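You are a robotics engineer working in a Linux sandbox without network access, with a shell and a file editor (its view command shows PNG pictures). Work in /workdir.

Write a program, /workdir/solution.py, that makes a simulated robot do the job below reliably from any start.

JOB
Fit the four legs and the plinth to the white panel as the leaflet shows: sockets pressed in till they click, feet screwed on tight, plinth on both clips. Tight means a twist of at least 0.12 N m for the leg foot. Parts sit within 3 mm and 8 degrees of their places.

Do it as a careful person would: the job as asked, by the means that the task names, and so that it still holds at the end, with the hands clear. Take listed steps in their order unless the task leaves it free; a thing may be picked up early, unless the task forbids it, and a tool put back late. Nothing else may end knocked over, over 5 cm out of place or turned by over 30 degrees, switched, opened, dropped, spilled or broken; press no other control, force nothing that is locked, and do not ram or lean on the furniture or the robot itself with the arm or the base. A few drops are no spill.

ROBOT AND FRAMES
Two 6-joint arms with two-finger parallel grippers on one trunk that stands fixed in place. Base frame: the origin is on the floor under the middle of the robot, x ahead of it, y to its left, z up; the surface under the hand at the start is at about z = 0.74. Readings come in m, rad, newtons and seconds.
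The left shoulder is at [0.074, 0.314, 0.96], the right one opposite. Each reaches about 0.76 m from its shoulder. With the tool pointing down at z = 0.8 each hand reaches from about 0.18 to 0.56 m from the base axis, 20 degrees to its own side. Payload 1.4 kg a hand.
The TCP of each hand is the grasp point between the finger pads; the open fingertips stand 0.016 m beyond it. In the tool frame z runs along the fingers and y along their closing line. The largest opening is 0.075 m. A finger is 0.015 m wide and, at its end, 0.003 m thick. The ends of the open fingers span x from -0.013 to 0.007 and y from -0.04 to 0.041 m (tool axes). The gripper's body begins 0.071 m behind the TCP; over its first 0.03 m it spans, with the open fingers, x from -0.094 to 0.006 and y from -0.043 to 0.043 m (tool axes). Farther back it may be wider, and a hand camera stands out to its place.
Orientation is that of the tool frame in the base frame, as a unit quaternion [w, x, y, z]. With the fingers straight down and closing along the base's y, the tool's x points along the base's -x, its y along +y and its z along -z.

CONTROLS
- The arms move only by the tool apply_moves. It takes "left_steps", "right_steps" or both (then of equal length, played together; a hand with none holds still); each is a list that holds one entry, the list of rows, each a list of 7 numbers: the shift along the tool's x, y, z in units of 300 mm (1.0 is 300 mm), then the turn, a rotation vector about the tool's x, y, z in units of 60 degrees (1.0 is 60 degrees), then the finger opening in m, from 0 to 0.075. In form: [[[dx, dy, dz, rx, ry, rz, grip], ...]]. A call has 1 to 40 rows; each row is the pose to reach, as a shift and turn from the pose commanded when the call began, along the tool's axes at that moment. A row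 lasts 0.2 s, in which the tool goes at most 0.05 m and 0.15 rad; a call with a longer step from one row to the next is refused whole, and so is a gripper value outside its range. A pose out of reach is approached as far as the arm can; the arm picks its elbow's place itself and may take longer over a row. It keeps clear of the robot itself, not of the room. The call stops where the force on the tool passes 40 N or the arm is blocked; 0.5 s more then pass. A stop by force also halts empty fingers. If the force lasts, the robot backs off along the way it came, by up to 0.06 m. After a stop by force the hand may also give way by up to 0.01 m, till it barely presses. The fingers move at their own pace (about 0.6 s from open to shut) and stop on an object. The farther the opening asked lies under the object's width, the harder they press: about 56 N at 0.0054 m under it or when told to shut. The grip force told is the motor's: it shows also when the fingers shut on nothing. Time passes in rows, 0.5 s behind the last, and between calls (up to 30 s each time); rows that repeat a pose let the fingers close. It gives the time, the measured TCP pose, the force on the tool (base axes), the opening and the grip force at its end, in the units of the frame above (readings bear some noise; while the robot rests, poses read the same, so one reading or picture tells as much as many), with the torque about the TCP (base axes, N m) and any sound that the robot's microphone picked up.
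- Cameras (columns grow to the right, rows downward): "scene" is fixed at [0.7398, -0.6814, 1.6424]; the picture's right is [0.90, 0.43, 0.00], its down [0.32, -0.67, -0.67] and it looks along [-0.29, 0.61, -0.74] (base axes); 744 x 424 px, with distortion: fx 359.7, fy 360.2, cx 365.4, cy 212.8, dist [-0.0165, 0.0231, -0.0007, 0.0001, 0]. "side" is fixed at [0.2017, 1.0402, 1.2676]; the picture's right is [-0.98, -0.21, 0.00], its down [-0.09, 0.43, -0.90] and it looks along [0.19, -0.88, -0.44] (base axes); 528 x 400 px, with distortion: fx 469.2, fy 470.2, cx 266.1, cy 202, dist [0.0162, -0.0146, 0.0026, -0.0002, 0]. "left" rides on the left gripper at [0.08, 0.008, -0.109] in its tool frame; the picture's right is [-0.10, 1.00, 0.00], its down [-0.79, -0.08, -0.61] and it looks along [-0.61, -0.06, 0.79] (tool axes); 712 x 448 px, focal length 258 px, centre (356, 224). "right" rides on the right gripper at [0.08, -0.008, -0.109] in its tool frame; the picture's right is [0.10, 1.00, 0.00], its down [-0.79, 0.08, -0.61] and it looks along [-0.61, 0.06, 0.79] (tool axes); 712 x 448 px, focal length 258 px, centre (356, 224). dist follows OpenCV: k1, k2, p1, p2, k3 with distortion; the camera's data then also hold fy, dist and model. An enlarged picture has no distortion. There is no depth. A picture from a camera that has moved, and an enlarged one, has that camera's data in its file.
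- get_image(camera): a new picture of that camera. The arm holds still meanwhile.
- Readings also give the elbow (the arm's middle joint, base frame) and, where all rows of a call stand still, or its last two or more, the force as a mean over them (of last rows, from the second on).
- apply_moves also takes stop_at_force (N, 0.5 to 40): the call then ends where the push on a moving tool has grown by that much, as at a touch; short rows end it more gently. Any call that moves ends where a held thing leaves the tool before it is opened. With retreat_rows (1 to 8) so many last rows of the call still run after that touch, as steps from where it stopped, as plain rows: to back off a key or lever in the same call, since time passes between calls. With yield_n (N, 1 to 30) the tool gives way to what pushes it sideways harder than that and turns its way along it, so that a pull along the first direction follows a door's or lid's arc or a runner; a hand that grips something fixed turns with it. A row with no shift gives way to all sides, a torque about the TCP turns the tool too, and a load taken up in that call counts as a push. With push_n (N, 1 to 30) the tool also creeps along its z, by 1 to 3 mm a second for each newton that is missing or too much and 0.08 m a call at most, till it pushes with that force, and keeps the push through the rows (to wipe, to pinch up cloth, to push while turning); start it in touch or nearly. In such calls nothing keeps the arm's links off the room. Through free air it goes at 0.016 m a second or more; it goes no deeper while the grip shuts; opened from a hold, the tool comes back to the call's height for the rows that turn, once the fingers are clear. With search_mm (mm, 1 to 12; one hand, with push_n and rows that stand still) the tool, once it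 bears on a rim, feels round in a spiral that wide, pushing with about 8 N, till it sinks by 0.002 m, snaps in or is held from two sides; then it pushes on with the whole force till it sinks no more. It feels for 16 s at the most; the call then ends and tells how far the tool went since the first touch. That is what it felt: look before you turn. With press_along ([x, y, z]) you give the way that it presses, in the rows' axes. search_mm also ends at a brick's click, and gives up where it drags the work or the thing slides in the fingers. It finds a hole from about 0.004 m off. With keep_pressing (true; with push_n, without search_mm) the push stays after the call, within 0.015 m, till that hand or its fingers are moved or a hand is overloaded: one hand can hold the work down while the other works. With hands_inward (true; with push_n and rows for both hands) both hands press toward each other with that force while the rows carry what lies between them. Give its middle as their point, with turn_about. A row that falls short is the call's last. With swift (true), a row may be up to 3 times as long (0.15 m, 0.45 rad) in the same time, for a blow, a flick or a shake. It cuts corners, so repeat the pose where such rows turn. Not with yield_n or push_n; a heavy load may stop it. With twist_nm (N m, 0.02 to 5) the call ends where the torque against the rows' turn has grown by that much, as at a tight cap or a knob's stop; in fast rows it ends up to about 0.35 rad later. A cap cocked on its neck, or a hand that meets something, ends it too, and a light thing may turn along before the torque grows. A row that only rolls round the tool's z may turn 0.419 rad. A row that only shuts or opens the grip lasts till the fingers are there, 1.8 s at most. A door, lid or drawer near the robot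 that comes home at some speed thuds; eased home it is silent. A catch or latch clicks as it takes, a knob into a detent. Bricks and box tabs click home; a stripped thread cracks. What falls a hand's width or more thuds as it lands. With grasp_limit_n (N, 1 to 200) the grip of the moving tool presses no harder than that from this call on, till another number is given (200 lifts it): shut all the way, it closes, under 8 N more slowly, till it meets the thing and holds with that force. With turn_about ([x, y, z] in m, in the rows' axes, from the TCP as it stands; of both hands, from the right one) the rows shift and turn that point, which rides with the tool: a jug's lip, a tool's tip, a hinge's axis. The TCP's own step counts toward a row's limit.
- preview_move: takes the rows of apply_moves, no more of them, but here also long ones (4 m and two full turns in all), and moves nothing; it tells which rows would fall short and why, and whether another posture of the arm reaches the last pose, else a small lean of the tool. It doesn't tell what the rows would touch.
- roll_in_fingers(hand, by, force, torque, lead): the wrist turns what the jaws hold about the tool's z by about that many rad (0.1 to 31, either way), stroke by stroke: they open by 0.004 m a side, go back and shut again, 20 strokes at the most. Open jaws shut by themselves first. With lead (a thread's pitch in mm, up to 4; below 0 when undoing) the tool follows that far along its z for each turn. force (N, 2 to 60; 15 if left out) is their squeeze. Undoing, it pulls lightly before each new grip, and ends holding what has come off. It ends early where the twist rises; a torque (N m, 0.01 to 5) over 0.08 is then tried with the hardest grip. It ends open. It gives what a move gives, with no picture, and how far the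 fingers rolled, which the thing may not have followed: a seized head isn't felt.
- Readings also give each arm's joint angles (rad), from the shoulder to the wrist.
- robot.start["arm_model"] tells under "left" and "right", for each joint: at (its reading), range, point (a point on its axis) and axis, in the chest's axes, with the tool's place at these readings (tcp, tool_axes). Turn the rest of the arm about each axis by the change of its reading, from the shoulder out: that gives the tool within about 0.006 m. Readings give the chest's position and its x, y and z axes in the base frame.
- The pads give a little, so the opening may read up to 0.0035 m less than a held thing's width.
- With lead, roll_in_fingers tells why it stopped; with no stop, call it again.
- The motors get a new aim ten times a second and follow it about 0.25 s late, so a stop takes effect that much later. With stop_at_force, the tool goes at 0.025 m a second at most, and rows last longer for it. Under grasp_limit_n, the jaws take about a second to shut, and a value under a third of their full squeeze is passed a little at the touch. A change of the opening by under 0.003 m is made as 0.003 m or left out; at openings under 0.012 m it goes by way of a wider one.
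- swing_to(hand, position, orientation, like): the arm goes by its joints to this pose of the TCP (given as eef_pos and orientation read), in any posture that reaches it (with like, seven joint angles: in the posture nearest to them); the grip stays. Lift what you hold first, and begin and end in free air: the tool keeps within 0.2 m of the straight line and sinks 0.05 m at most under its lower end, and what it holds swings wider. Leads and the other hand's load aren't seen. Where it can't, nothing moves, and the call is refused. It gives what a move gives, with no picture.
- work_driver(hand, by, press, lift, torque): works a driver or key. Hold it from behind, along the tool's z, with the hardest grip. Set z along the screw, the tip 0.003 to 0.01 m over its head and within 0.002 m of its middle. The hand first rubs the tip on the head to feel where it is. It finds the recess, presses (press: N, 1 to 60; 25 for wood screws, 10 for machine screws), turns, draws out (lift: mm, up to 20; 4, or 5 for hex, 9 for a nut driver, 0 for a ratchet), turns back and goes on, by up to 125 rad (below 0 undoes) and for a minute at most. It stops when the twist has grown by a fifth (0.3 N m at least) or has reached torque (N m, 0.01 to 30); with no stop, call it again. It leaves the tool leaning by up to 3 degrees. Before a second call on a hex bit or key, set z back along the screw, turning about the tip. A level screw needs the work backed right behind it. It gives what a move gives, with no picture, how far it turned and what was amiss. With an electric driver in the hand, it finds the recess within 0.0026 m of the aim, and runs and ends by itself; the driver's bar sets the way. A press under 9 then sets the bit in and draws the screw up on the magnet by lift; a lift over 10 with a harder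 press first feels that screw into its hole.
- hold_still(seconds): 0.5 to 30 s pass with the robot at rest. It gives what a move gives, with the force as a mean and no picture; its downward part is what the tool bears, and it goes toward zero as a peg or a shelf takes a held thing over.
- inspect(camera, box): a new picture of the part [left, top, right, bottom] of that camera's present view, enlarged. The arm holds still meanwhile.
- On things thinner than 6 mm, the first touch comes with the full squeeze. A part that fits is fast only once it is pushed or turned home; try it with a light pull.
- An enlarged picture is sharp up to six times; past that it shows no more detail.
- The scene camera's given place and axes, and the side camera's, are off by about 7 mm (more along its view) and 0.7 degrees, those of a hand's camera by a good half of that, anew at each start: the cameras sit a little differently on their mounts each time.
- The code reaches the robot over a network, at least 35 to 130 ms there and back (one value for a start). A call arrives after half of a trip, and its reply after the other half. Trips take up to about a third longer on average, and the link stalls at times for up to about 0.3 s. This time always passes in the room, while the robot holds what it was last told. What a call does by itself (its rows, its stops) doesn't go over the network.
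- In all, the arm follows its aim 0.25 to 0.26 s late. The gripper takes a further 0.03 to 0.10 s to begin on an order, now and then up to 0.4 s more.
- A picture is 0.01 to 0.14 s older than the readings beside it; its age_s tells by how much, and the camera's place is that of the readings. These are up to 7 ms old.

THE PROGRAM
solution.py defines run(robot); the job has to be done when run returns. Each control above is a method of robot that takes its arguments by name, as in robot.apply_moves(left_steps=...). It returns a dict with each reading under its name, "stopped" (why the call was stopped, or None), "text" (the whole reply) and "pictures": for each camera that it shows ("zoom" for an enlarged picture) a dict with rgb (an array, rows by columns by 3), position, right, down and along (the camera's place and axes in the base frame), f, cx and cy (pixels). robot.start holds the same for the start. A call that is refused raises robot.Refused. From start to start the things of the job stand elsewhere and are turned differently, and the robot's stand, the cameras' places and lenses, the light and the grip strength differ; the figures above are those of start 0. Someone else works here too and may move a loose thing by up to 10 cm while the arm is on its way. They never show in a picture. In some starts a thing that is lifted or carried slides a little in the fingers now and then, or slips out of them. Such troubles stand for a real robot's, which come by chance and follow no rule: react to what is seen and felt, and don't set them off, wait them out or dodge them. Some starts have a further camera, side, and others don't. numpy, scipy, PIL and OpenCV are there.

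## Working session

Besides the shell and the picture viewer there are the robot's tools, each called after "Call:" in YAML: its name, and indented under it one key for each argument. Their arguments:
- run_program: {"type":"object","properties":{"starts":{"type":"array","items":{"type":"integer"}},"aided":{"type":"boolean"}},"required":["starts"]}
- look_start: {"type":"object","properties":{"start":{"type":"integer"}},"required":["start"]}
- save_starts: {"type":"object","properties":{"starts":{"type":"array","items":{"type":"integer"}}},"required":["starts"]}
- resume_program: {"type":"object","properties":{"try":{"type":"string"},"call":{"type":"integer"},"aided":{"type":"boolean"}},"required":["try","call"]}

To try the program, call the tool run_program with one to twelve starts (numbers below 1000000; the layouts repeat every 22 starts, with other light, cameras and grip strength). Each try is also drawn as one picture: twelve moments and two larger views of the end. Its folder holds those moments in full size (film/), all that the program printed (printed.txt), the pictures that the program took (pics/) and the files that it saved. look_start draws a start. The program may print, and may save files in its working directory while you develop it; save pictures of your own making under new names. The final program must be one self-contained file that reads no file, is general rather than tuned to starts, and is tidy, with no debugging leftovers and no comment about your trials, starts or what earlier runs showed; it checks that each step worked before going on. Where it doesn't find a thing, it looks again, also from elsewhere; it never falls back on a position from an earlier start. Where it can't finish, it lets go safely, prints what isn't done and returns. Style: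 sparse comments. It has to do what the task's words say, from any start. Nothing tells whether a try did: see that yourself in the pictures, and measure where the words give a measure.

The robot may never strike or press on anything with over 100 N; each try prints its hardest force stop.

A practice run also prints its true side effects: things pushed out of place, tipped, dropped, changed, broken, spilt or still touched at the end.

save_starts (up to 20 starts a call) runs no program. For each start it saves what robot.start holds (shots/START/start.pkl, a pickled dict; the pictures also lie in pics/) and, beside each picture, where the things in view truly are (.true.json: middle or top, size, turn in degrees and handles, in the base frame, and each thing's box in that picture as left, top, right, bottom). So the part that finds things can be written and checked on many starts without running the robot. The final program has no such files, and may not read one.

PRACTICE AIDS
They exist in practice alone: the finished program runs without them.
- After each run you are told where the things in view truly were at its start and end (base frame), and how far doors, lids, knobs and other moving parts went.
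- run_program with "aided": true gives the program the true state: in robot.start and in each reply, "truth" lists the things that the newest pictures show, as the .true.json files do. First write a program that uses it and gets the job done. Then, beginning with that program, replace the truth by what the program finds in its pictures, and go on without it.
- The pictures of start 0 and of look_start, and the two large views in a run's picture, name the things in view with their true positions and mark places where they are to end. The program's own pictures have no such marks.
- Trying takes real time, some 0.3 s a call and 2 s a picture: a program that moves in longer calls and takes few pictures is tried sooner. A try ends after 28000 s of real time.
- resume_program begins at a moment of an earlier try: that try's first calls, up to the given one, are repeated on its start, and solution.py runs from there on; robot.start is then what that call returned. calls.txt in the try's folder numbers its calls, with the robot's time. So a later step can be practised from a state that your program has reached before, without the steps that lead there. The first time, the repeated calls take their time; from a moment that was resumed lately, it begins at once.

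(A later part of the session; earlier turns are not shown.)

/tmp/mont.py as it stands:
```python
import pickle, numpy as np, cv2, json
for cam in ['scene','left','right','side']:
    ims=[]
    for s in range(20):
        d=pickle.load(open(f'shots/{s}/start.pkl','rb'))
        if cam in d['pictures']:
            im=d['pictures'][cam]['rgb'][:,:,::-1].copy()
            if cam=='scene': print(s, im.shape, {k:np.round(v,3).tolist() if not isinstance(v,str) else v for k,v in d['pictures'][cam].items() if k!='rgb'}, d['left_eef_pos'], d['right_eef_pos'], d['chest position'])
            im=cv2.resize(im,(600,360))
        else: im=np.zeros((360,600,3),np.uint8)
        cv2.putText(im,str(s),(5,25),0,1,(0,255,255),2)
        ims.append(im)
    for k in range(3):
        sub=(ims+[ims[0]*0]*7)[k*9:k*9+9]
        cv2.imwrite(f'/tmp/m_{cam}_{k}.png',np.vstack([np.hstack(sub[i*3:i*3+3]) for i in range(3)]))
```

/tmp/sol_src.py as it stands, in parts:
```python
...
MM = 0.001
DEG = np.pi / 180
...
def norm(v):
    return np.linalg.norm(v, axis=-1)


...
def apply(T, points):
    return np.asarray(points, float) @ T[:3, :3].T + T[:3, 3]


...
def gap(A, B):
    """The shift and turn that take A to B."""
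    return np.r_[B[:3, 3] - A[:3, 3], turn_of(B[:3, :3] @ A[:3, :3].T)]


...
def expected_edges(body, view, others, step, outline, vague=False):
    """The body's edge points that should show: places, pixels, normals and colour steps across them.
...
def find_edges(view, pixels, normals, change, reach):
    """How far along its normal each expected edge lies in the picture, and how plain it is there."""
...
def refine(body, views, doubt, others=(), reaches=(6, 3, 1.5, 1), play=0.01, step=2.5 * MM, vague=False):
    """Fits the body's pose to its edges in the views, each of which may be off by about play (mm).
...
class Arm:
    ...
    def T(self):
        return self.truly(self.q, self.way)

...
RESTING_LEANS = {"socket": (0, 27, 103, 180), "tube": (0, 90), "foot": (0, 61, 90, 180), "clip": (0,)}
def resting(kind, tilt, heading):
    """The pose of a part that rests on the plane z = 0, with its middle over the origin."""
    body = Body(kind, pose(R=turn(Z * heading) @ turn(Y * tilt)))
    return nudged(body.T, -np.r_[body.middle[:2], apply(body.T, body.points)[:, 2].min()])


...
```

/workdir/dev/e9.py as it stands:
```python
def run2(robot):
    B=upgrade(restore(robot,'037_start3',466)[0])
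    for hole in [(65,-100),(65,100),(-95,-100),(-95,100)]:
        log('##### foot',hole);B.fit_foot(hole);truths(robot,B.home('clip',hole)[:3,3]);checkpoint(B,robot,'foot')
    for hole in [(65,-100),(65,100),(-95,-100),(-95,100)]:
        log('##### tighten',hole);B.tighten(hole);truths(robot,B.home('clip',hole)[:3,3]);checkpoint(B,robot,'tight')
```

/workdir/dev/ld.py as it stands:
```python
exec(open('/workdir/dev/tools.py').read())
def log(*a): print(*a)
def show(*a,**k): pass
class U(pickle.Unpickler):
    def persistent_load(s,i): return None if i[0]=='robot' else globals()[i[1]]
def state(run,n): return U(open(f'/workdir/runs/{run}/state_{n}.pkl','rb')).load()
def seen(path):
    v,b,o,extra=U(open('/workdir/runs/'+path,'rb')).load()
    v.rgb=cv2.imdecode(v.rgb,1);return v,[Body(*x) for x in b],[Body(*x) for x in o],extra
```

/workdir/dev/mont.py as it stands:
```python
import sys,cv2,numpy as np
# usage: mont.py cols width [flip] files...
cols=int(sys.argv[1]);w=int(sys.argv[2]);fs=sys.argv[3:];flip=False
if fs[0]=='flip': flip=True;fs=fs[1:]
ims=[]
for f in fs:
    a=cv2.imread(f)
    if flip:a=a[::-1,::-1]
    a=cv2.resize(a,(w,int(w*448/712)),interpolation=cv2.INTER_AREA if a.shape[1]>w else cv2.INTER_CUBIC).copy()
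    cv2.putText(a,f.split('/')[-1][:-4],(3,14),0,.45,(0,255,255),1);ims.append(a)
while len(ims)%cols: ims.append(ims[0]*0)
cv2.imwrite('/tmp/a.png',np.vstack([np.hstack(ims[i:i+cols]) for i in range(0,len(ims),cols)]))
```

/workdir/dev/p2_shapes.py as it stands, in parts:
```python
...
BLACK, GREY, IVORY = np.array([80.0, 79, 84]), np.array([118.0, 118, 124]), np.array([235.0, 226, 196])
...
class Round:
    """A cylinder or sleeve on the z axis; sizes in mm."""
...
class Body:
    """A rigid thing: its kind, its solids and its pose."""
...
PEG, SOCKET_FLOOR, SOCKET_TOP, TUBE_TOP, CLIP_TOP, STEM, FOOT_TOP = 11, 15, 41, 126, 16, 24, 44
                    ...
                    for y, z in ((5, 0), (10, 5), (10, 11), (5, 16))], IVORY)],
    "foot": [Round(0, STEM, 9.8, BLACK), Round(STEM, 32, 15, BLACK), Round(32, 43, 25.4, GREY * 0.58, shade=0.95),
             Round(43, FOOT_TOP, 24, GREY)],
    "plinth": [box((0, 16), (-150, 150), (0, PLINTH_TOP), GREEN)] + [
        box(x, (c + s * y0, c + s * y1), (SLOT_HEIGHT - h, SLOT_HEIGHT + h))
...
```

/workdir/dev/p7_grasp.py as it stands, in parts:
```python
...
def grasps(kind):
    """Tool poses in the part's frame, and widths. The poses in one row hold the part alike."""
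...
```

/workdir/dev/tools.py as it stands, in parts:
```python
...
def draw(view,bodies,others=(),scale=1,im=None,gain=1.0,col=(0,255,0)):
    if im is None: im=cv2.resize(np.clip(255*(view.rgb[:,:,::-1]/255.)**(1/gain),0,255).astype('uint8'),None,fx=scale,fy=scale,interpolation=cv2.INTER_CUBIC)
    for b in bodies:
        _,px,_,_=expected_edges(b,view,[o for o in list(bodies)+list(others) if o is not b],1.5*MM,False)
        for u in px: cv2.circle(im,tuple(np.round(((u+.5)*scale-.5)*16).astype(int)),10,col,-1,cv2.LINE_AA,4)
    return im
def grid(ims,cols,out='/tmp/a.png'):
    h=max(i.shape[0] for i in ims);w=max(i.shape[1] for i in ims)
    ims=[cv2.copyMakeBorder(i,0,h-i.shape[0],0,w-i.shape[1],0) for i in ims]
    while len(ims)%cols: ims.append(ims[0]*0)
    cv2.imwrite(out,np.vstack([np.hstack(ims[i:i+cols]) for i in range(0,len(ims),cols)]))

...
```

```bash
cd /workdir/runs/038_start3; grep '^hold\|^seat\|^trim' log.txt | head -24| cut -c1-200; ls *.jpg; python3 ../../dev/mont.py 3 620 v001_relook.jpg v002_hold.jpg v003_hold.jpg v004_seat.jpg v006_seat.jpg v008_seat.jpg
```

```text
hold 0.68 112 [  1.2  -0.    0.5   3.2   4.8 -24.8]
hold 0.68 114 [ -1.5  -0.2   3.9   9.7  -3.1 -19.7]
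hold 0.62 102 [-0.  -0.   0.1  0.1 -2.2 -1.3]
hold 0.68 115 [ -3.9  -0.4   5.1   1.  -25.3  -1. ]
seat tube 0.71 94 [ 1.4 -0.  -0.3 13.  40.5  0.5]
trim [ 1.3957 -1.9202] 1.7261367643119918
trim [ 2.2412 -1.1262] 1.9130183883898644
trim [ 1.2831 -0.9485] 2.126374521298602
trim [-1.334   0.2509] 2.6350894058945196
trim [ 0.3292 -0.1351] 1.6263495785089344
trim [ 0.3476 -0.7284] 5.0744031382544685
trim [ 1.8478 -1.5228] 3.3711277977322984
trim [ 1.5473 -1.6699] 3.3610655515697863
trim [0.7624 0.8211] 4.322838731773304
trim [-1.0021  0.7496] 5.750036077496357
trim [ 0.5168 -0.803 ] 4.205418478547496
trim [ 0.641  -0.9684] 3.89223127173699
trim [-1.16    0.6824] 5.57125863221164
trim [-0.4239 -0.0869] 4.669048955624144
hold 0.65 107 [-0.4  0.   0.5  0.2 -3.1 -2.1]
hold 0.68 114 [ -4.1  -0.1   5.3  -2.6 -28.9   5.4]
seat tube 0.81 107 [ 0.6 -0.9  0.5  8.4 13.6  0. ]
trim [0.4837 0.1092] 6.538542251091184
trim [-0.2843 -0.7025] 4.044374100037218
v001_relook.jpg
v002_hold.jpg
v003_hold.jpg
v004_seat.jpg
v005_hold.jpg
v006_seat.jpg
v007_hold.jpg
v008_seat.jpg
```

View /tmp/a.png

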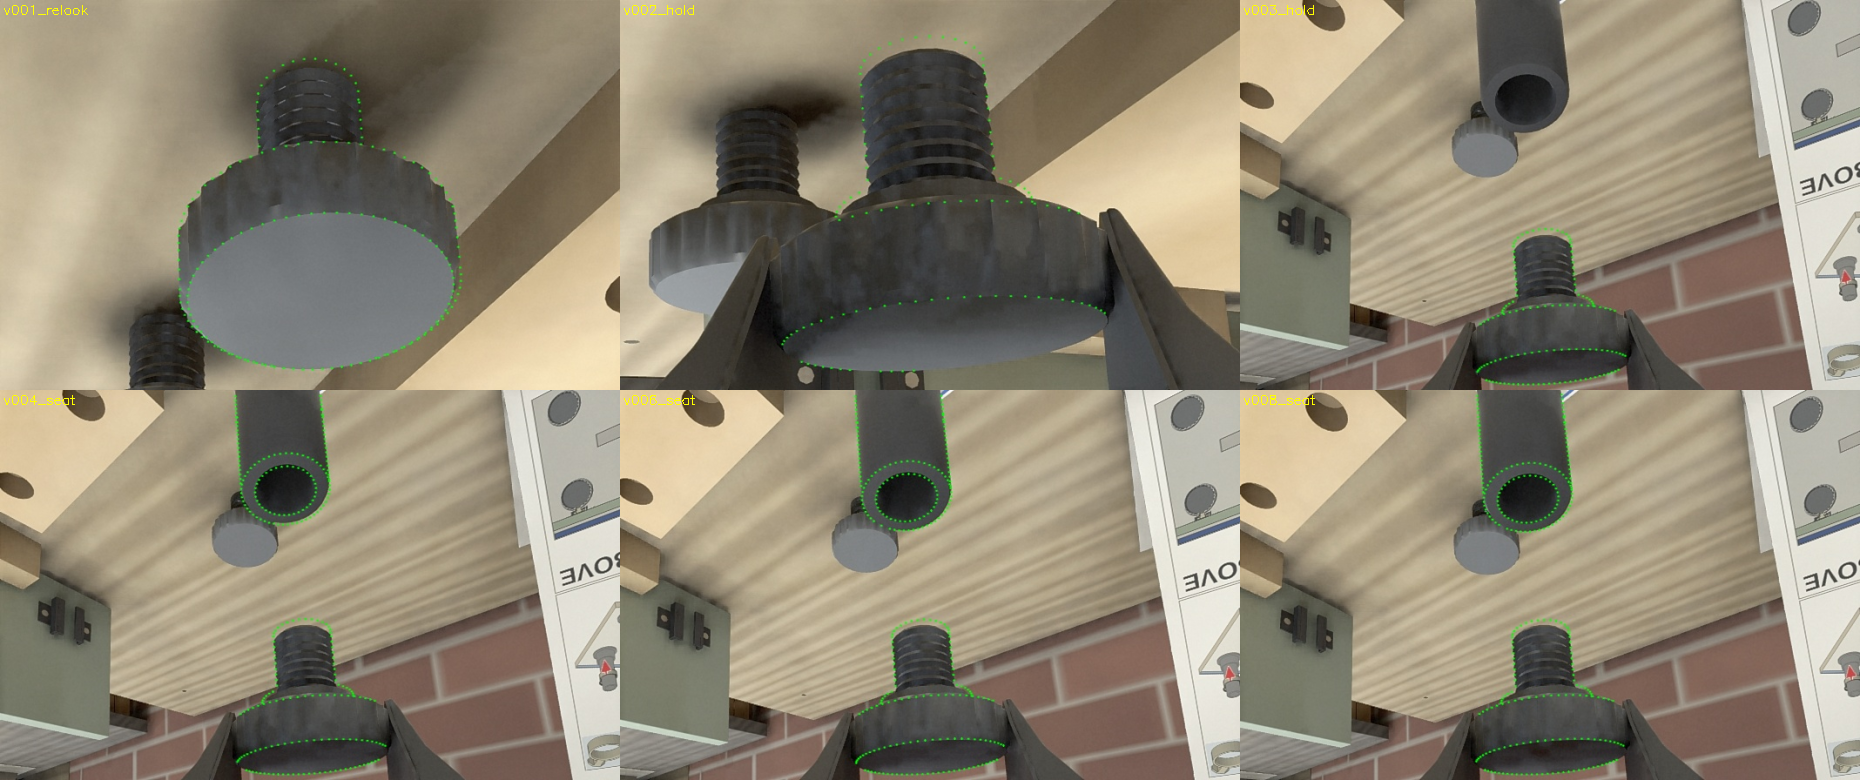

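```bash
cd /workdir/dev; python3 - <<'E'
import json,glob
t=json.load(open(glob.glob('/workdir/shots/3/pics/*scene*.true.json')[0]))
t=t if isinstance(t,list) else t.get('things',t)
seen=set()
for x in t:
    if x['name'] not in seen: seen.add(x['name']);print({k:v for k,v in x.items() if k!='box'})
E
cat > x29.py <<'E'
exec(open('ld.py').read())
names=['037_start3/v007_relook','038_start3/v001_relook','037_start3/v011_relook','037_start3/v008_hold','038_start3/v002_hold','038_start3/v003_hold']
V=[seen(n+'.pkl') for n in names]
def solids(p):
    rt,zk,rk,zl,rc,zc,rs,z0=p
    return [Round(z0, zc, rs, BLACK), Round(zc, zl, rc, BLACK), Round(zl, zk, rk, GREY*0.58,shade=.95), Round(zk,44,rt,GREY)]
def fit(p,k):
    v,b,o,e=V[k]
    f=Body('foot',b[0].T,solids(p))
    found,count,_=refine(f,[v],[8,8,8,4,4,5],o,(5,3,1.5,1,0.6),step=1.5*MM,vague=k>2)
    pts,px,n,ch=expected_edges(f,v,o,1.5*MM,False,k>2)
    sc=v.f/norm(f.middle-v.eye)*MM
    miss,merit=find_edges(v,px,n,ch,1.5*sc)
    return f,found,np.mean(np.exp(-(miss/sc/0.25)**2)*(merit>0.1))
def cost(p): return np.mean([fit(p,k)[2] for k in range(len(V))])
p=np.array([24.5,43,26,31,15,25,10,0]);best=cost(p)
for it in range(3):
  for i,d in [(0,.3),(1,.5),(2,.25),(3,.6),(4,1),(5,1.5),(6,.2)]:
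    for s in (1,-1):
        while True:
            q=p.copy();q[i]+=s*d/(1+it/2)
            if q[1]>43.8: break
            c=cost(q)
            if c>best: p,best=q,c
            else: break
  print(p,best)
ims=[]
for k in range(len(V)):
    f,found,c=fit(p,k);print(names[k],round(found,2),round(c,2),f.T[:3,3],(gap(V[k][1][0].T,f.T)*1e3).round(1))
    ims.append(draw(V[k][0],[f],V[k][2],gain=1.6))
grid([ims[1],ims[2],ims[3],ims[4]],2)
E
time python3 x29.py
```

```text
{'name': 'leg tube', 'centre': [0.367, 0.498, 0.803], 'size': [0.034, 0.034, 0.126], 'yaw': 76.0, 'tilt': 0, 'foot_top_z': [0.74, 0.866]}
{'name': 'plinth clip', 'centre': [0.622, 0.422, 0.748], 'size': [0.042, 0.056, 0.016], 'yaw': 1.0, 'tilt': 0, 'foot_top_z': [0.74, 0.756]}
{'name': 'plinth board', 'centre': [0.495, -0.309, 0.82], 'size': [0.3, 0.024, 0.145], 'yaw': 175.0, 'tilt': 0, 'foot_top_z': [0.748, 0.893]}
{'name': 'leg socket', 'centre': [0.293, 0.571, 0.76], 'size': [0.056, 0.056, 0.041], 'yaw': 16.0, 'tilt': 0, 'foot_top_z': [0.74, 0.781]}
{'name': 'leg foot', 'centre': [0.338, -0.126, 0.762], 'size': [0.052, 0.052, 0.044], 'yaw': -115.0, 'tilt': 0, 'foot_top_z': [0.74, 0.784]}
{'name': 'end unit floor', 'centre': [0.46, 0.1, 0.749], 'size': [0.3, 0.27, 0.018], 'yaw': -90.0, 'tilt': 0, 'foot_top_z': [0.74, 0.758]}
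[24.8  42.5  26.25 31.   13.   26.5  10.2   0.  ] 0.6654481099228601
[25.     42.5    26.4167 31.     13.     26.5    10.3333  0.    ] 0.6855216244303439
[25.     42.25   26.4167 31.     13.     26.5    10.3333  0.    ] 0.6872580069909558
037_start3/v007_relook 0.81 0.64 [ 0.3423 -0.1278  0.7388] [  1.7  -3.6  -1.8 -30.5   6.9  -0. ]
038_start3/v001_relook 0.74 0.63 [ 0.3417 -0.128   0.739 ] [ 2.9 -5.3 -4.   2.2  1.5 -0. ]
037_start3/v011_relook 0.81 0.73 [ 0.5276 -0.0018  0.8742] [ 2.8 -3.4 -2.2 -3.7 -4.6  0. ]
037_start3/v008_hold 0.84 0.74 [ 0.3421 -0.1268  0.7715] [  0.5  -2.   -0.4 -10.9  -3.4   0.2]
038_start3/v002_hold 0.87 0.73 [ 0.3421 -0.1282  0.7724] [ 3.3 -6.2 -1.5 -2.1  0.   0.1]
038_start3/v003_hold 0.82 0.65 [0.5316 0.0003 0.9487] [ 6.2 -4.  -1.5 -0.2 -0.4 -0. ]
real	0m11.139s
user	0m11.224s
sys	0m0.064s
```

View /tmp/a.png

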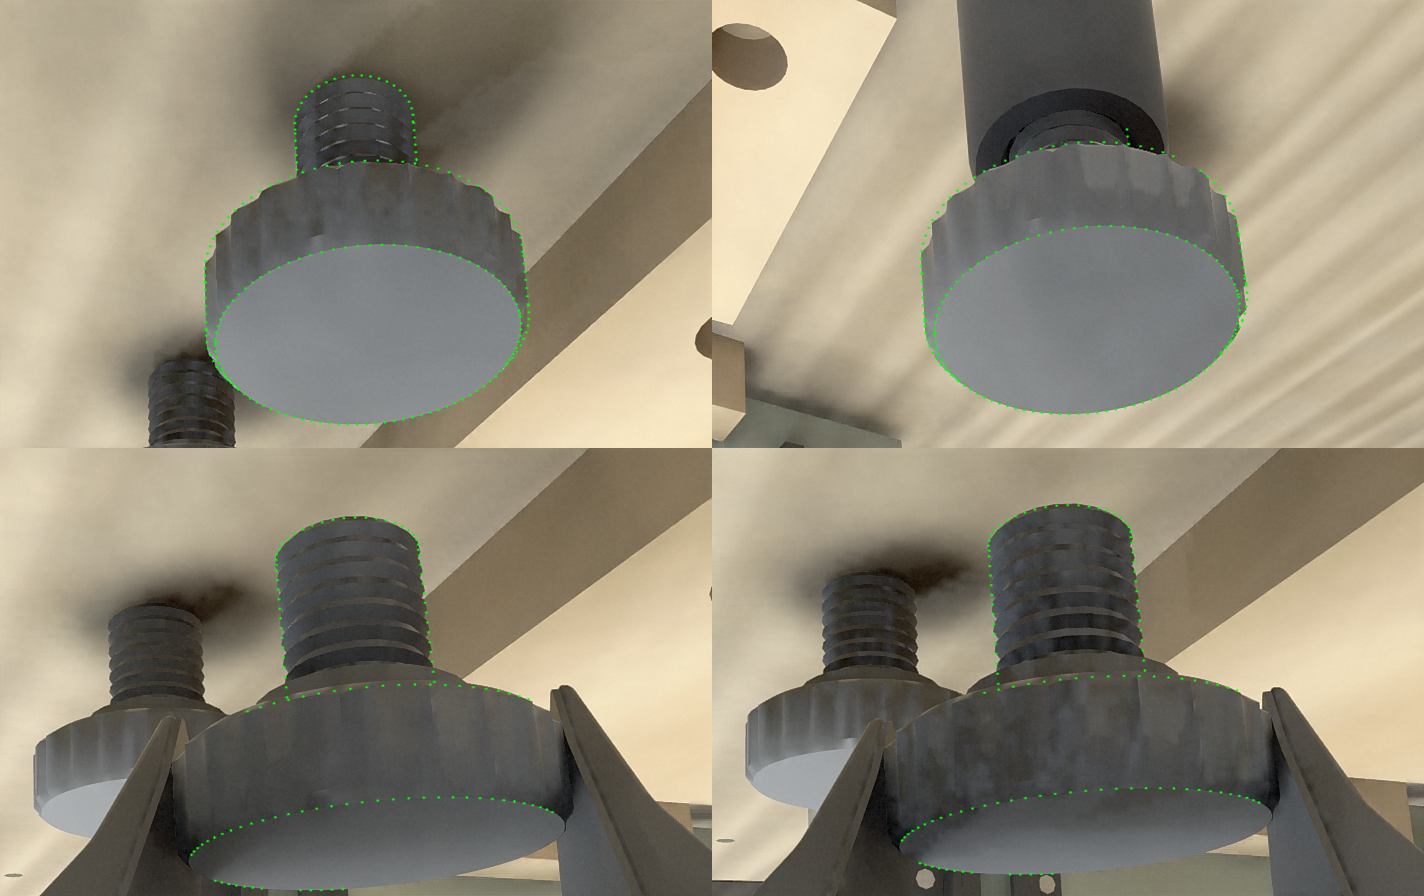

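```bash
cd /workdir/dev; python3 - <<'E'
s=open('p2_shapes.py').read()
a=s.index('    "foot": [');b=s.index('    "plinth": [')
s=s[:a]+'''    "foot": [Round(0.7, 28, 10.1, BLACK), Round(28, 31.3, 15, BLACK), Round(31.3, 42.3, 25.9, GREY * 0.58, shade=0.95),
             Round(42.3, FOOT_TOP, 24.5, GREY)],
'''+s[b:]
open('p2_shapes.py','w').write(s)
E
cat > x29.py <<'E'
exec(open('ld.py').read())
names=['037_start3/v007_relook','038_start3/v001_relook','037_start3/v011_relook','037_start3/v008_hold','038_start3/v002_hold','038_start3/v003_hold']
for k,n in enumerate(names):
    v,b,o,e=seen(n+'.pkl');f=Body('foot',b[0].T)
    found,count,_=refine(f,[v],[8,8,8,4,4,5],o,(5,3,1.5,1,0.6),step=1.5*MM,vague=k>2)
    print(n,round(found,2),count,f.T[:3,3])
print(grasps('foot')[0].shape)
for t in RESTING_LEANS['foot']:
    T=resting('foot',t*DEG,0);print(t,np.sort(apply(T,Body('foot',T).points)[:,2])[:6]*1e3)
E
python3 x29.py; grep -n "0.051\|51" p7_grasp.py p9_steps.py; cd ..; python3 dev/build.py h.py e9.py
```

```text
037_start3/v007_relook 0.8 169 [ 0.3409 -0.1251  0.7408]
038_start3/v001_relook 0.78 167 [ 0.3402 -0.1252  0.7411]
037_start3/v011_relook 0.82 146 [0.5258 0.0007 0.8763]
037_start3/v008_hold 0.82 119 [ 0.3409 -0.1245  0.7721]
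038_start3/v002_hold 0.87 129 [ 0.3409 -0.1258  0.773 ]
038_start3/v003_hold 0.81 121 [0.5295 0.0017 0.9492]
(41, 36, 4, 4)
0 [0. 0. 0. 0. 0. 0.]
61 [0.     0.8748 0.8748 1.0162 3.2595 3.2595]
90 [0.     0.     0.     1.4    1.4    2.5649]
180 [0. 0. 0. 0. 0. 0.]
p7_grasp.py:6:GRIPS = {"socket": (43, 30, 5), "tube": (34, 100, 0), "foot": (51, 38, 3), "clip": (42, 13, 9), "plinth": (16, 131, 4)}
p9_steps.py:181:        self.take(arm, foot, pose(R=turn(Z * heading * DEG)) @ tool, 0.051, approach, limit)
p9_steps.py:188:        rating = np.array([ratings(arm, tools, 0.051, bodies, (THREAD,), 0.25) for arm in self.arms])
p9_steps.py:234:                    second = ratings(turner, turns, 0.051, bodies, (), 0.2, FROM_THE_SIDE) - self.doubts(turner, turns)
1900 lines
```

Call:
resume_program:
  try: "037_start3"
  call: 466
  aided: true

```text
start 3: the program ran to its end; ended at 1852 s after 567 calls; force stops 0; side effects: none; picture: runs/039_start3/film.png
truly, at the start (base frame, m): leg tube middle [0.367, 0.498, 0.803], turned 76.0 degrees; leg tube middle [0.538, 0.553, 0.803], turned -91.0 degrees; leg tube middle [0.558, 0.332, 0.803], turned 159.0 degrees; leg tube middle [0.435, 0.505, 0.803], turned -42.0 degrees; plinth clip middle [0.622, 0.422, 0.748], turned 1.0 degrees; plinth clip middle [0.537, 0.405, 0.748], turned -128.0 degrees; plinth board middle [0.495, -0.309, 0.82], turned 175.0 degrees; leg socket middle [0.293, 0.571, 0.76], turned 16.0 degrees; leg socket middle [0.299, 0.324, 0.761], turned 38.0 degrees; leg socket middle [0.444, 0.414, 0.767], turned -90.0 degrees; leg socket middle [0.3, 0.408, 0.761], turned 172.0 degrees; leg foot middle [0.338, -0.126, 0.762], turned -115.0 degrees; leg foot middle [0.547, -0.414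, 0.762], turned -106.0 degrees; leg foot middle [0.337, -0.213, 0.762], turned -71.0 degrees; leg foot middle [0.636, -0.115, 0.762], turned -154.0 degrees; end unit floor middle [0.46, 0.1, 0.749], turned -90.0 degrees
truly, at the end (base frame, m): leg tube middle [0.525, 0.199, 0.825], turned -71.0 degrees; leg tube middle [0.365, 0.2, 0.825], turned 123.0 degrees; leg tube middle [0.365, 0.0, 0.825], turned 17.0 degrees; leg tube middle [0.525, 0.0, 0.825], turned 161.0 degrees; plinth clip middle [0.532, 0.2, 0.796], turned -90.0 degrees; plinth clip middle [0.531, 0.0, 0.796], turned -89.0 degrees; plinth board middle [0.495, -0.309, 0.82], turned 175.0 degrees; leg socket middle [0.525, 0.0, 0.767], turned -67.0 degrees; leg socket middle [0.365, 0.0, 0.767], turned -64.0 degrees; leg socket middle [0.525, 0.2, 0.767], turned -120.0 degrees; leg socket middle [0.365, 0.2, 0.767], turned 150.0 degrees; leg foot middle [0.525, 0.0, 0.886], turned 170.0 degrees; leg foot middle [0.365, 0.0, 0.886], turned -148.0 degrees; leg foot middle [0.525, 0.199, 0.886], turned -129.0 degrees; leg foot middle [0.365, 0.2, 0.886], turned 153.0 degrees; socket block middle [0.4, 0.37, 0.749], turned -90.0 degrees
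```

```bash
cd /workdir/runs/039_start3; grep -v '^trim\|^hold' log.txt | cut -c1-200 | head -150
```

```text
##### foot (65, -100)
plan foot value 3.06 left [ 0.3385 -0.124   0.7624] lean 2 tilt 40 None
relook foot 0.78 110 [  2.6  -1.8   0.6 -23.2 -21.2  -0.1]
grasp miss [ 0.1  1.9 -0.   7.   2.1 -0.1] width 0.0503 0.051000000000000004
seat tube 0.74 100 [ 1.6 -0.1 -0.2 14.  41.1  0.5]
  poke [ 0.5  0.  -6.5]
  sink [  2.4   0.7 -11.4] [ 7.2 -3.7  2.4]
  rests [ 0.2  0.  12.1] [-10.    5.6  -1. ]
relook foot 0.83 100 [ 2.8  1.  -0.9 -3.7  1.1 -0. ]
run in left tilt 40 span 80 3.46
relook foot 0.52 76 [-0.5 -0.   0.5 -3.1  0.9 -0. ]
grasp miss [ 0.3  1.1 -0.2  4.8  1.  -1.1] width 0.0511 0.051
  stroke [-0.7 -2.2  0.3] [-6.8  2.4  0. ] 0.1 0.0511
  stroke [ 1.8 -0.4 -1.4] [-11.2   4.4   1.2] 0.04 0.0507
  stroke [ 0.9 -0.5 -0.2] [-8.9  2.8  0.2] 0.07 0.0511
  stroke [ 1.  -0.5 -0.4] [-11.8   4.1  -2.7] 0.05 0.0507
  stroke [ 0.6 -0.6  0. ] [-12.4   4.1  -1.2] 0.1 0.0511
  stroke [ 1.1 -0.  -0.5] [-10.8   4.5   0.5] 0.09 0.0507
  stroke [ 1.2 -1.1  0.3] [-5.2  2.5  0.3] 0.04 0.0507
  stroke [ 1.4 -0.7 -0.9] [-11.9   5.7  -0.4] 0.05 0.0507
  stroke [ 1.4 -0.5  0.4] [-4.  -0.4 -0.2] 0.1 0.0507
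  stroke [ 1.5 -0.8  0.2] [-2.8  0.3  0.5] 0.14 0.0507
  stroke [0.9 0.3 0. ] [-5.5  1.9 -0.8] 0.05 0.0507
  stroke [ 1.5 -0.3  0.1] [-11.8   5.2   0.1] 0.09 0.0507
  stroke [ 1.5 -0.5 -0.4] [ 3.7 -3.1  1.5] 0.12 0.0507
  stroke [ 0.7 -1.3  0.4] [-9.3  3.8 -0.1] 0.11 0.0507
  stroke [ 1.9 -0.1  0.5] [-7.2  2.5  0.8] 0.13 0.0507
  stroke [ 1.  -0.9  0.4] [-7.1  2.2  0.5] 0.05 0.0507
  stroke [ 1.4 -0.7  2.2] [-10.7   3.7   0.4] 0.08 0.0507
  stroke [ 1.5 -0.8 -0.2] [ 0.2 -0.6 -0.7] 0.08 0.0507
  stroke [ 1.1 -1.  -0.4] [-9.7  3.  -2.5] 0.07 0.0507
   T  leg tube [0.525, 0.0, 0.825] y162 t0 | plinth clip [0.531, 0.0, 0.796] y-88 t0 | leg socket [0.525, -0.001, 0.767] y-66 t0 | leg foot [0.525, 0.0, 0.886] y-165 t0
== checkpoint 571 foot
##### foot (65, 100)
plan foot value 3.44 left [ 0.3372 -0.211   0.7613] lean 2 tilt 25 None
relook foot 0.77 107 [  2.2  -1.6   2.1 -22.   19.8  -1.2]
grasp miss [-2.2  4.   1.3 14.   0.7  5.2] width 0.0503 0.051000000000000004
seat tube 0.70 132 [ 1.4  0.4 -0.3  6.5 11.4  0. ]
  poke [ 1.  -0.1 -9.8]
  sink [  0.7  -0.6 -12.1] [11.3 -2.6  3. ]
  rests [ 0.4 -0.2 11.9] [-1.1 -1.2 -0.4]
relook foot 0.59 82 [ 1.7  0.5 -1.   0.7  0.7  0. ]
run in left tilt 32 span 100 3.77
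relook foot 0.54 76 [-0.5 -0.1 -0.3 -1.6  0.7  0. ]
grasp miss [ 0.7  1.7  0.1 -3.7 -0.6 -0.6] width 0.0503 0.051
  stroke [ 1.1 -0.3 -1.2] [-10.1   0.5  -3.6] 0.03 0.0503
  stroke [ 2.   0.2 -1.7] [-12.2   0.3   0.4] 0.11 0.0511
  stroke [ 1.4 -0.5  2.5] [-6.1 -0.3  0.3] 0.04 0.0503
  stroke [ 2.3  0.6 -0.1] [-1.5 -0.7  0.3] 0.05 0.0511
  stroke [ 1.6 -0.6  0.1] [-10.8  -0.4  -0.9] 0.05 0.0503
  stroke [ 2.4 -0.3  0.3] [-5.6  0.7 -1.1] 0.08 0.0511
  stroke [ 2.4 -0.9 -0. ] [0.1 0.3 0.7] -0.02 0.0503
  stroke [ 1.5 -0.9 -1.4] [-1.7  0.2 -0.2] -0.01 0.0507
  stroke [ 1.8 -1.6 -0.9] [-9.9  0.   0.5] -0.02 0.0507
  stroke [ 1.6 -1.3 -0.5] [ 2.9 -0.6  0.3] -0.01 0.0507
  stroke [ 1.6 -0.9 -1.3] [-11.1  -0.6   0.7] 0.07 0.0511
  stroke [ 1.1 -1.   0.8] [-10.1  -0.7   0.2] 0.08 0.0503
  stroke [ 1.8 -0.6 -0.5] [-3.3 -0.4 -0.4] 0.06 0.0511
  stroke [ 1.8 -0.3  0.3] [-10.1  -0.4  -0.5] 0.07 0.05
  stroke [ 0.4 -1.3 -1.2] [-4.8 -0.8 -0.1] 0.07 0.0511
   T  leg tube [0.525, 0.199, 0.825] y-71 t0 | plinth clip [0.532, 0.2, 0.796] y-90 t0 | leg socket [0.525, 0.2, 0.767] y-120 t0 | leg foot [0.525, 0.199, 0.886] y-104 t0
== checkpoint 691 foot
##### foot (-95, -100)
plan foot value 3.56 right [ 0.5449 -0.4122  0.7596] lean 2 tilt 20 None
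relook foot 0.81 115 [  0.9  -1.5   2.3 -21.5 -22.7   0.1]
grasp miss [ 0.7 -2.   1.4 -4.  -7.9 -5.3] width 0.0507 0.051000000000000004
seat tube 0.65 131 [  2.5   0.6  -1.3 -28.7  28.7  -0.1]
  poke [ 0.2  1.2 -2. ]
  drag [ 0.6  1.4 -1.5] [5.5 7.7 6.4]
  drag [ 0.   0.3 -2.2] [2.4 1.6 7.6]
  poke [ 0.2  1.6 -7.2]
  sink [  0.9   2.5 -13.4] [5.6 7.4 2.7]
  rests [-0.8  0.8 10.4] [-5.6 -8.3 -2.1]
relook foot 0.78 99 [ 2.5 -1.7 -2.   0.7  1.8  0. ]
run in left tilt 24 span 80 3.85
relook foot 0.77 95 [ 0.7  0.3  0.7  0.6 -1.2 -0. ]
grasp miss [ 1.   1.2 -0.8  7.3 -0.6 -4.5] width 0.0511 0.051
  stroke [ 0.7 -0.6 -2. ] [-7.4  6.6 -2.7] 0.08 0.0511
  stroke [ 1.  -1.4 -0.9] [ 1.2 -2.8  1.4] 0.0 0.0503
  stroke [ 0.6 -1.5 -1.1] [-2.8  1.1 -1.9] 0.01 0.0511
  stroke [ 1.6 -0.  -1.3] [-2.9  2.1  0.3] -0.05 0.0503
  stroke [ 1.4 -1.9 -1. ] [-7.3  5.4 -0.3] 0.13 0.0511
  stroke [ 0.3 -0.2 -1.1] [-6.1  3.9 -0.4] 0.1 0.0503
  stroke [ 0.4 -1.2 -1.7] [-1.6 -0.2 -0.6] 0.09 0.0511
  stroke [-0.1 -1.  -1.6] [-5.1  3.1 -2. ] 0.12 0.05
  stroke [ 0.4 -1.3 -2.3] [-7.5  5.8 -0.3] 0.12 0.0511
  stroke [ 0.5 -1.2 -2.4] [-6.4  4.2 -0.7] 0.12 0.05
  stroke [ 0.3 -1.4 -1.1] [-3.5  1.1  0.1] 0.07 0.0511
  stroke [ 0.4 -2.1 -2. ] [-6.9  5.8 -0.6] 0.05 0.05
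  stroke [ 0.8 -1.2 -1.2] [-4.3  1.7  0.5] 0.13 0.0511
  stroke [ 0.4 -1.9 -2.1] [-1.  -0.2  0.5] 0.08 0.05
  stroke [-0.1 -1.   0.3] [0.5 1.1 0.5] -0.03 0.0511
  stroke [-0.5 -1.8 -1.6] [ 2.8 -2.5  1.5] 0.12 0.05
  stroke [-0.2 -1.5 -2.8] [-7.3  4.9  0.1] 0.09 0.0511
  stroke [ 0.5 -0.8 -2.5] [-7.1  6.2 -1.1] -0.02 0.05
  stroke [ 0.  -0.8 -2.3] [-3.6  2.2 -0.4] 0.15 0.0511
   T  leg tube [0.365, 0.0, 0.825] y17 t0 | leg socket [0.365, 0.0, 0.767] y-64 t0 | leg foot [0.365, 0.0, 0.886] y-125 t0
== checkpoint 804 foot
##### foot (-95, 100)
plan foot value 2.96 right [ 0.6381 -0.1142  0.7587] lean 0 tilt 45 None
relook foot 0.66 93 [ 0.6  0.3  4.2  7.4 -6.6  0.2]
grasp miss [-0.3 -0.8  0.4 -0.4  1.5 -3.2] width 0.0507 0.051000000000000004
seat tube 0.69 93 [  5.4   1.9  -0.7 -18.9   9.6  -0.1]
  poke [ 0.1  0.2 -6.7]
  sink [  1.4  -0.6 -11.6] [3.9 7.8 3.3]
  rests [-0.3 -0.3 12.9] [2.9 5.2 2.8]
relook foot 0.59 81 [ 4.7  0.6  0.2 -0.7  0.9 -0. ]
run in left tilt 16 span 100 4.06
relook foot 0.67 99 [-2.7 -0.7 -1.5  0.1 -0.6  0. ]
grasp miss [ 1.1  0.7 -1.4 -0.5  6.4 -2.1] width 0.0511 0.051
  stroke [ 0.6  0.  -1.3] [-0.2 -0.6  1.1] 0.06 0.0511
  stroke [ 0.2 -0.3 -2.3] [-6.8  0.2  0.3] 0.1 0.0503
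  stroke [ 0.6 -0.3 -1.2] [-2.1  0.1  0.8] 0.06 0.0511
  stroke [ 0.4 -0.4 -2.1] [-0.7 -1.3  1.2] 0.07 0.0503
  stroke [ 0.4 -1.2 -1.8] [-6.9  1.4  0.2] 0.05 0.0507
  stroke [ 0.9 -0.4 -2.3] [-5.8  0.   0. ] 0.09 0.0507
  stroke [ 0.2 -0.5 -1.8] [-4.7 -0.2  0.6] 0.12 0.0503
  stroke [ 1.3 -1.2 -2.1] [ 3.7 -3.   0.3] 0.12 0.0511
  stroke [-0.3 -1.3 -2.1] [-0.5 -0.3 -0.7] 0.01 0.05
  stroke [ 0.2 -1.2 -2.1] [-5.5  0.7  0.5] 0.11 0.0511
  stroke [ 1.  -1.3 -1.4] [-1.6 -1.3 -0.5] 0.05 0.0503
  stroke [-0.1 -1.1 -1.9] [-7.6  2.2  0.6] 0.11 0.0507
  stroke [ 0.1 -0.3 -2.4] [-1.6 -1.8 -0.4] 0.08 0.0507
  stroke [-0.1 -1.9 -1.9] [ 2.4 -0.6  0.9] -0.03 0.0503
  stroke [-0.2 -0.7 -2.7] [ 0.7 -1.3  1.1] 0.11 0.0511
   T  leg tube [0.365, 0.2, 0.825] y123 t0 | leg socket [0.365, 0.2, 0.767] y150 t0 | leg foot [0.365, 0.2, 0.886] y177 t0
== checkpoint 924 foot
##### tighten (65, -100)
tightening right 2.00 holder tilt 54 turner tilt 56
relook tube 0.73 52 [-0.1  2.  -0.   0.1 -1.9 -0. ]
grasp miss [ 0.5 -0.2  0.8  4.8 -3.3  0.2] width 0.0326 0.034
relook foot 0.59 55 [-2.6  2.1 -0.4 -1.1 -5.1 -0.1]
  #937 t1674 apply_moves {'grasp_limit_n': 14} 
grasp miss [-0.2 -1.5 -1.   2.9  3.4 -1.5] width 0.0511 0.051
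  twist 0.28 0.46 10.7 [ 3.   3.8 -0.3]
  twist 0.31 0.40 8.8 [ 1.5  6.8 -3.1]
  #943 t1685 apply_moves {'grasp_limit_n': 200} 
   T  leg tube [0.525, 0.0, 0.825] y161 t0 | plinth clip [0.531, 0.0, 0.796] y-89 t0 | leg socket [0.525, 0.0, 0.767] y-66 t0 | leg foot [0.525, 0.0, 0.886] y170 t0
== checkpoint 953 tight
##### tighten (65, 100)
tightening left 2.05 holder tilt 54 turner tilt 72
relook tube 0.86 49 [ 0.8 -0.3 -0.   0.7 -2.4  0. ]
grasp miss [ 1.3 -1.  -0.2 -2.5 -3.9 -7.2] width 0.0326 0.034
relook foot 0.50 38 [ 2.7 -0.6 -0.1  0.4 -5.1  0. ]
  #965 t1725 apply_moves {'grasp_limit_n': 14} 
grasp miss [ 1.5 -1.   0.8  1.4 -1.9 -2.4] width 0.0511 0.051
  twist 0.38 0.55 13.4 [ 0.4  1.8 -1.2]
  twist 0.36 0.50 10.2 [-1.   1.7 -0.8]
  #971 t1736 apply_moves {'grasp_limit_n': 200} 
   T  leg tube [0.525, 0.199, 0.825] y-71 t0 | plinth clip [0.532, 0.2, 0.796] y-90 t0 | leg socket [0.525, 0.2, 0.767] y-120 t0 | leg foot [0.525, 0.199, 0.886] y-129 t0
```

```bash
cd /workdir/runs/039_start3; grep -v '^trim\|^hold\|stroke' log.txt | cut -c1-200 | tail -32; ls state*
```

```text
relook foot 0.50 38 [ 2.7 -0.6 -0.1  0.4 -5.1  0. ]
  #965 t1725 apply_moves {'grasp_limit_n': 14} 
grasp miss [ 1.5 -1.   0.8  1.4 -1.9 -2.4] width 0.0511 0.051
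  twist 0.38 0.55 13.4 [ 0.4  1.8 -1.2]
  twist 0.36 0.50 10.2 [-1.   1.7 -0.8]
  #971 t1736 apply_moves {'grasp_limit_n': 200} 
   T  leg tube [0.525, 0.199, 0.825] y-71 t0 | plinth clip [0.532, 0.2, 0.796] y-90 t0 | leg socket [0.525, 0.2, 0.767] y-120 t0 | leg foot [0.525, 0.199, 0.886] y-129 t0
== checkpoint 980 tight
##### tighten (-95, -100)
tightening right 2.39 holder tilt 46 turner tilt 56
relook tube 0.51 35 [-2.7  0.7 -0.  -1.5  0.8 -0. ]
grasp miss [ 0.  -0.7 -2.2 -7.2  2.6 -2.7] width 0.0326 0.034
relook foot 0.64 40 [ -2.9   0.2  -0.2   4.9 -11.4  -0. ]
  #990 t1773 apply_moves {'grasp_limit_n': 14} 
grasp miss [ 1.3  3.5 -3.3  8.9  3.6  1.6] width 0.0511 0.051
  twist 0.31 0.31 10.1 [ 3.2  2.7 -1.2]
  twist 0.34 0.32 10.3 [ 2.7  4.8 -1.3]
  #996 t1786 apply_moves {'grasp_limit_n': 200} 
   T  leg tube [0.365, 0.0, 0.825] y17 t0 | leg socket [0.365, 0.0, 0.768] y-64 t0 | leg foot [0.364, 0.001, 0.886] y-148 t0
== checkpoint 1005 tight
##### tighten (-95, 100)
tightening left 2.25 holder tilt 46 turner tilt 40
relook tube 0.58 39 [-0.6 -0.3  0.   0.6  0.1 -0. ]
grasp miss [ 2.1 -0.6  0.3  5.2 -9.7 -0.3] width 0.0329 0.034
relook foot 0.91 56 [ 4.5  1.5 -0.1  0.2  6.7  0. ]
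  #1017 t1823 apply_moves {'grasp_limit_n': 14} 
grasp miss [-0.3 -0.5 -0.1 -3.6  8.9  1.8] width 0.0507 0.051
  twist 0.48 0.75 15.7 [-0.2  4.5 -2.5]
  twist 0.24 0.43 10.2 [-0.2  2.8 -2.3]
  #1023 t1834 apply_moves {'grasp_limit_n': 200} 
   T  leg tube [0.365, 0.2, 0.825] y123 t0 | leg socket [0.365, 0.2, 0.767] y150 t0 | leg foot [0.365, 0.2, 0.886] y153 t0
== checkpoint 1033 tight
state_1005.pkl
state_1033.pkl
state_571.pkl
state_691.pkl
state_804.pkl
state_924.pkl
state_953.pkl
state_980.pkl
```

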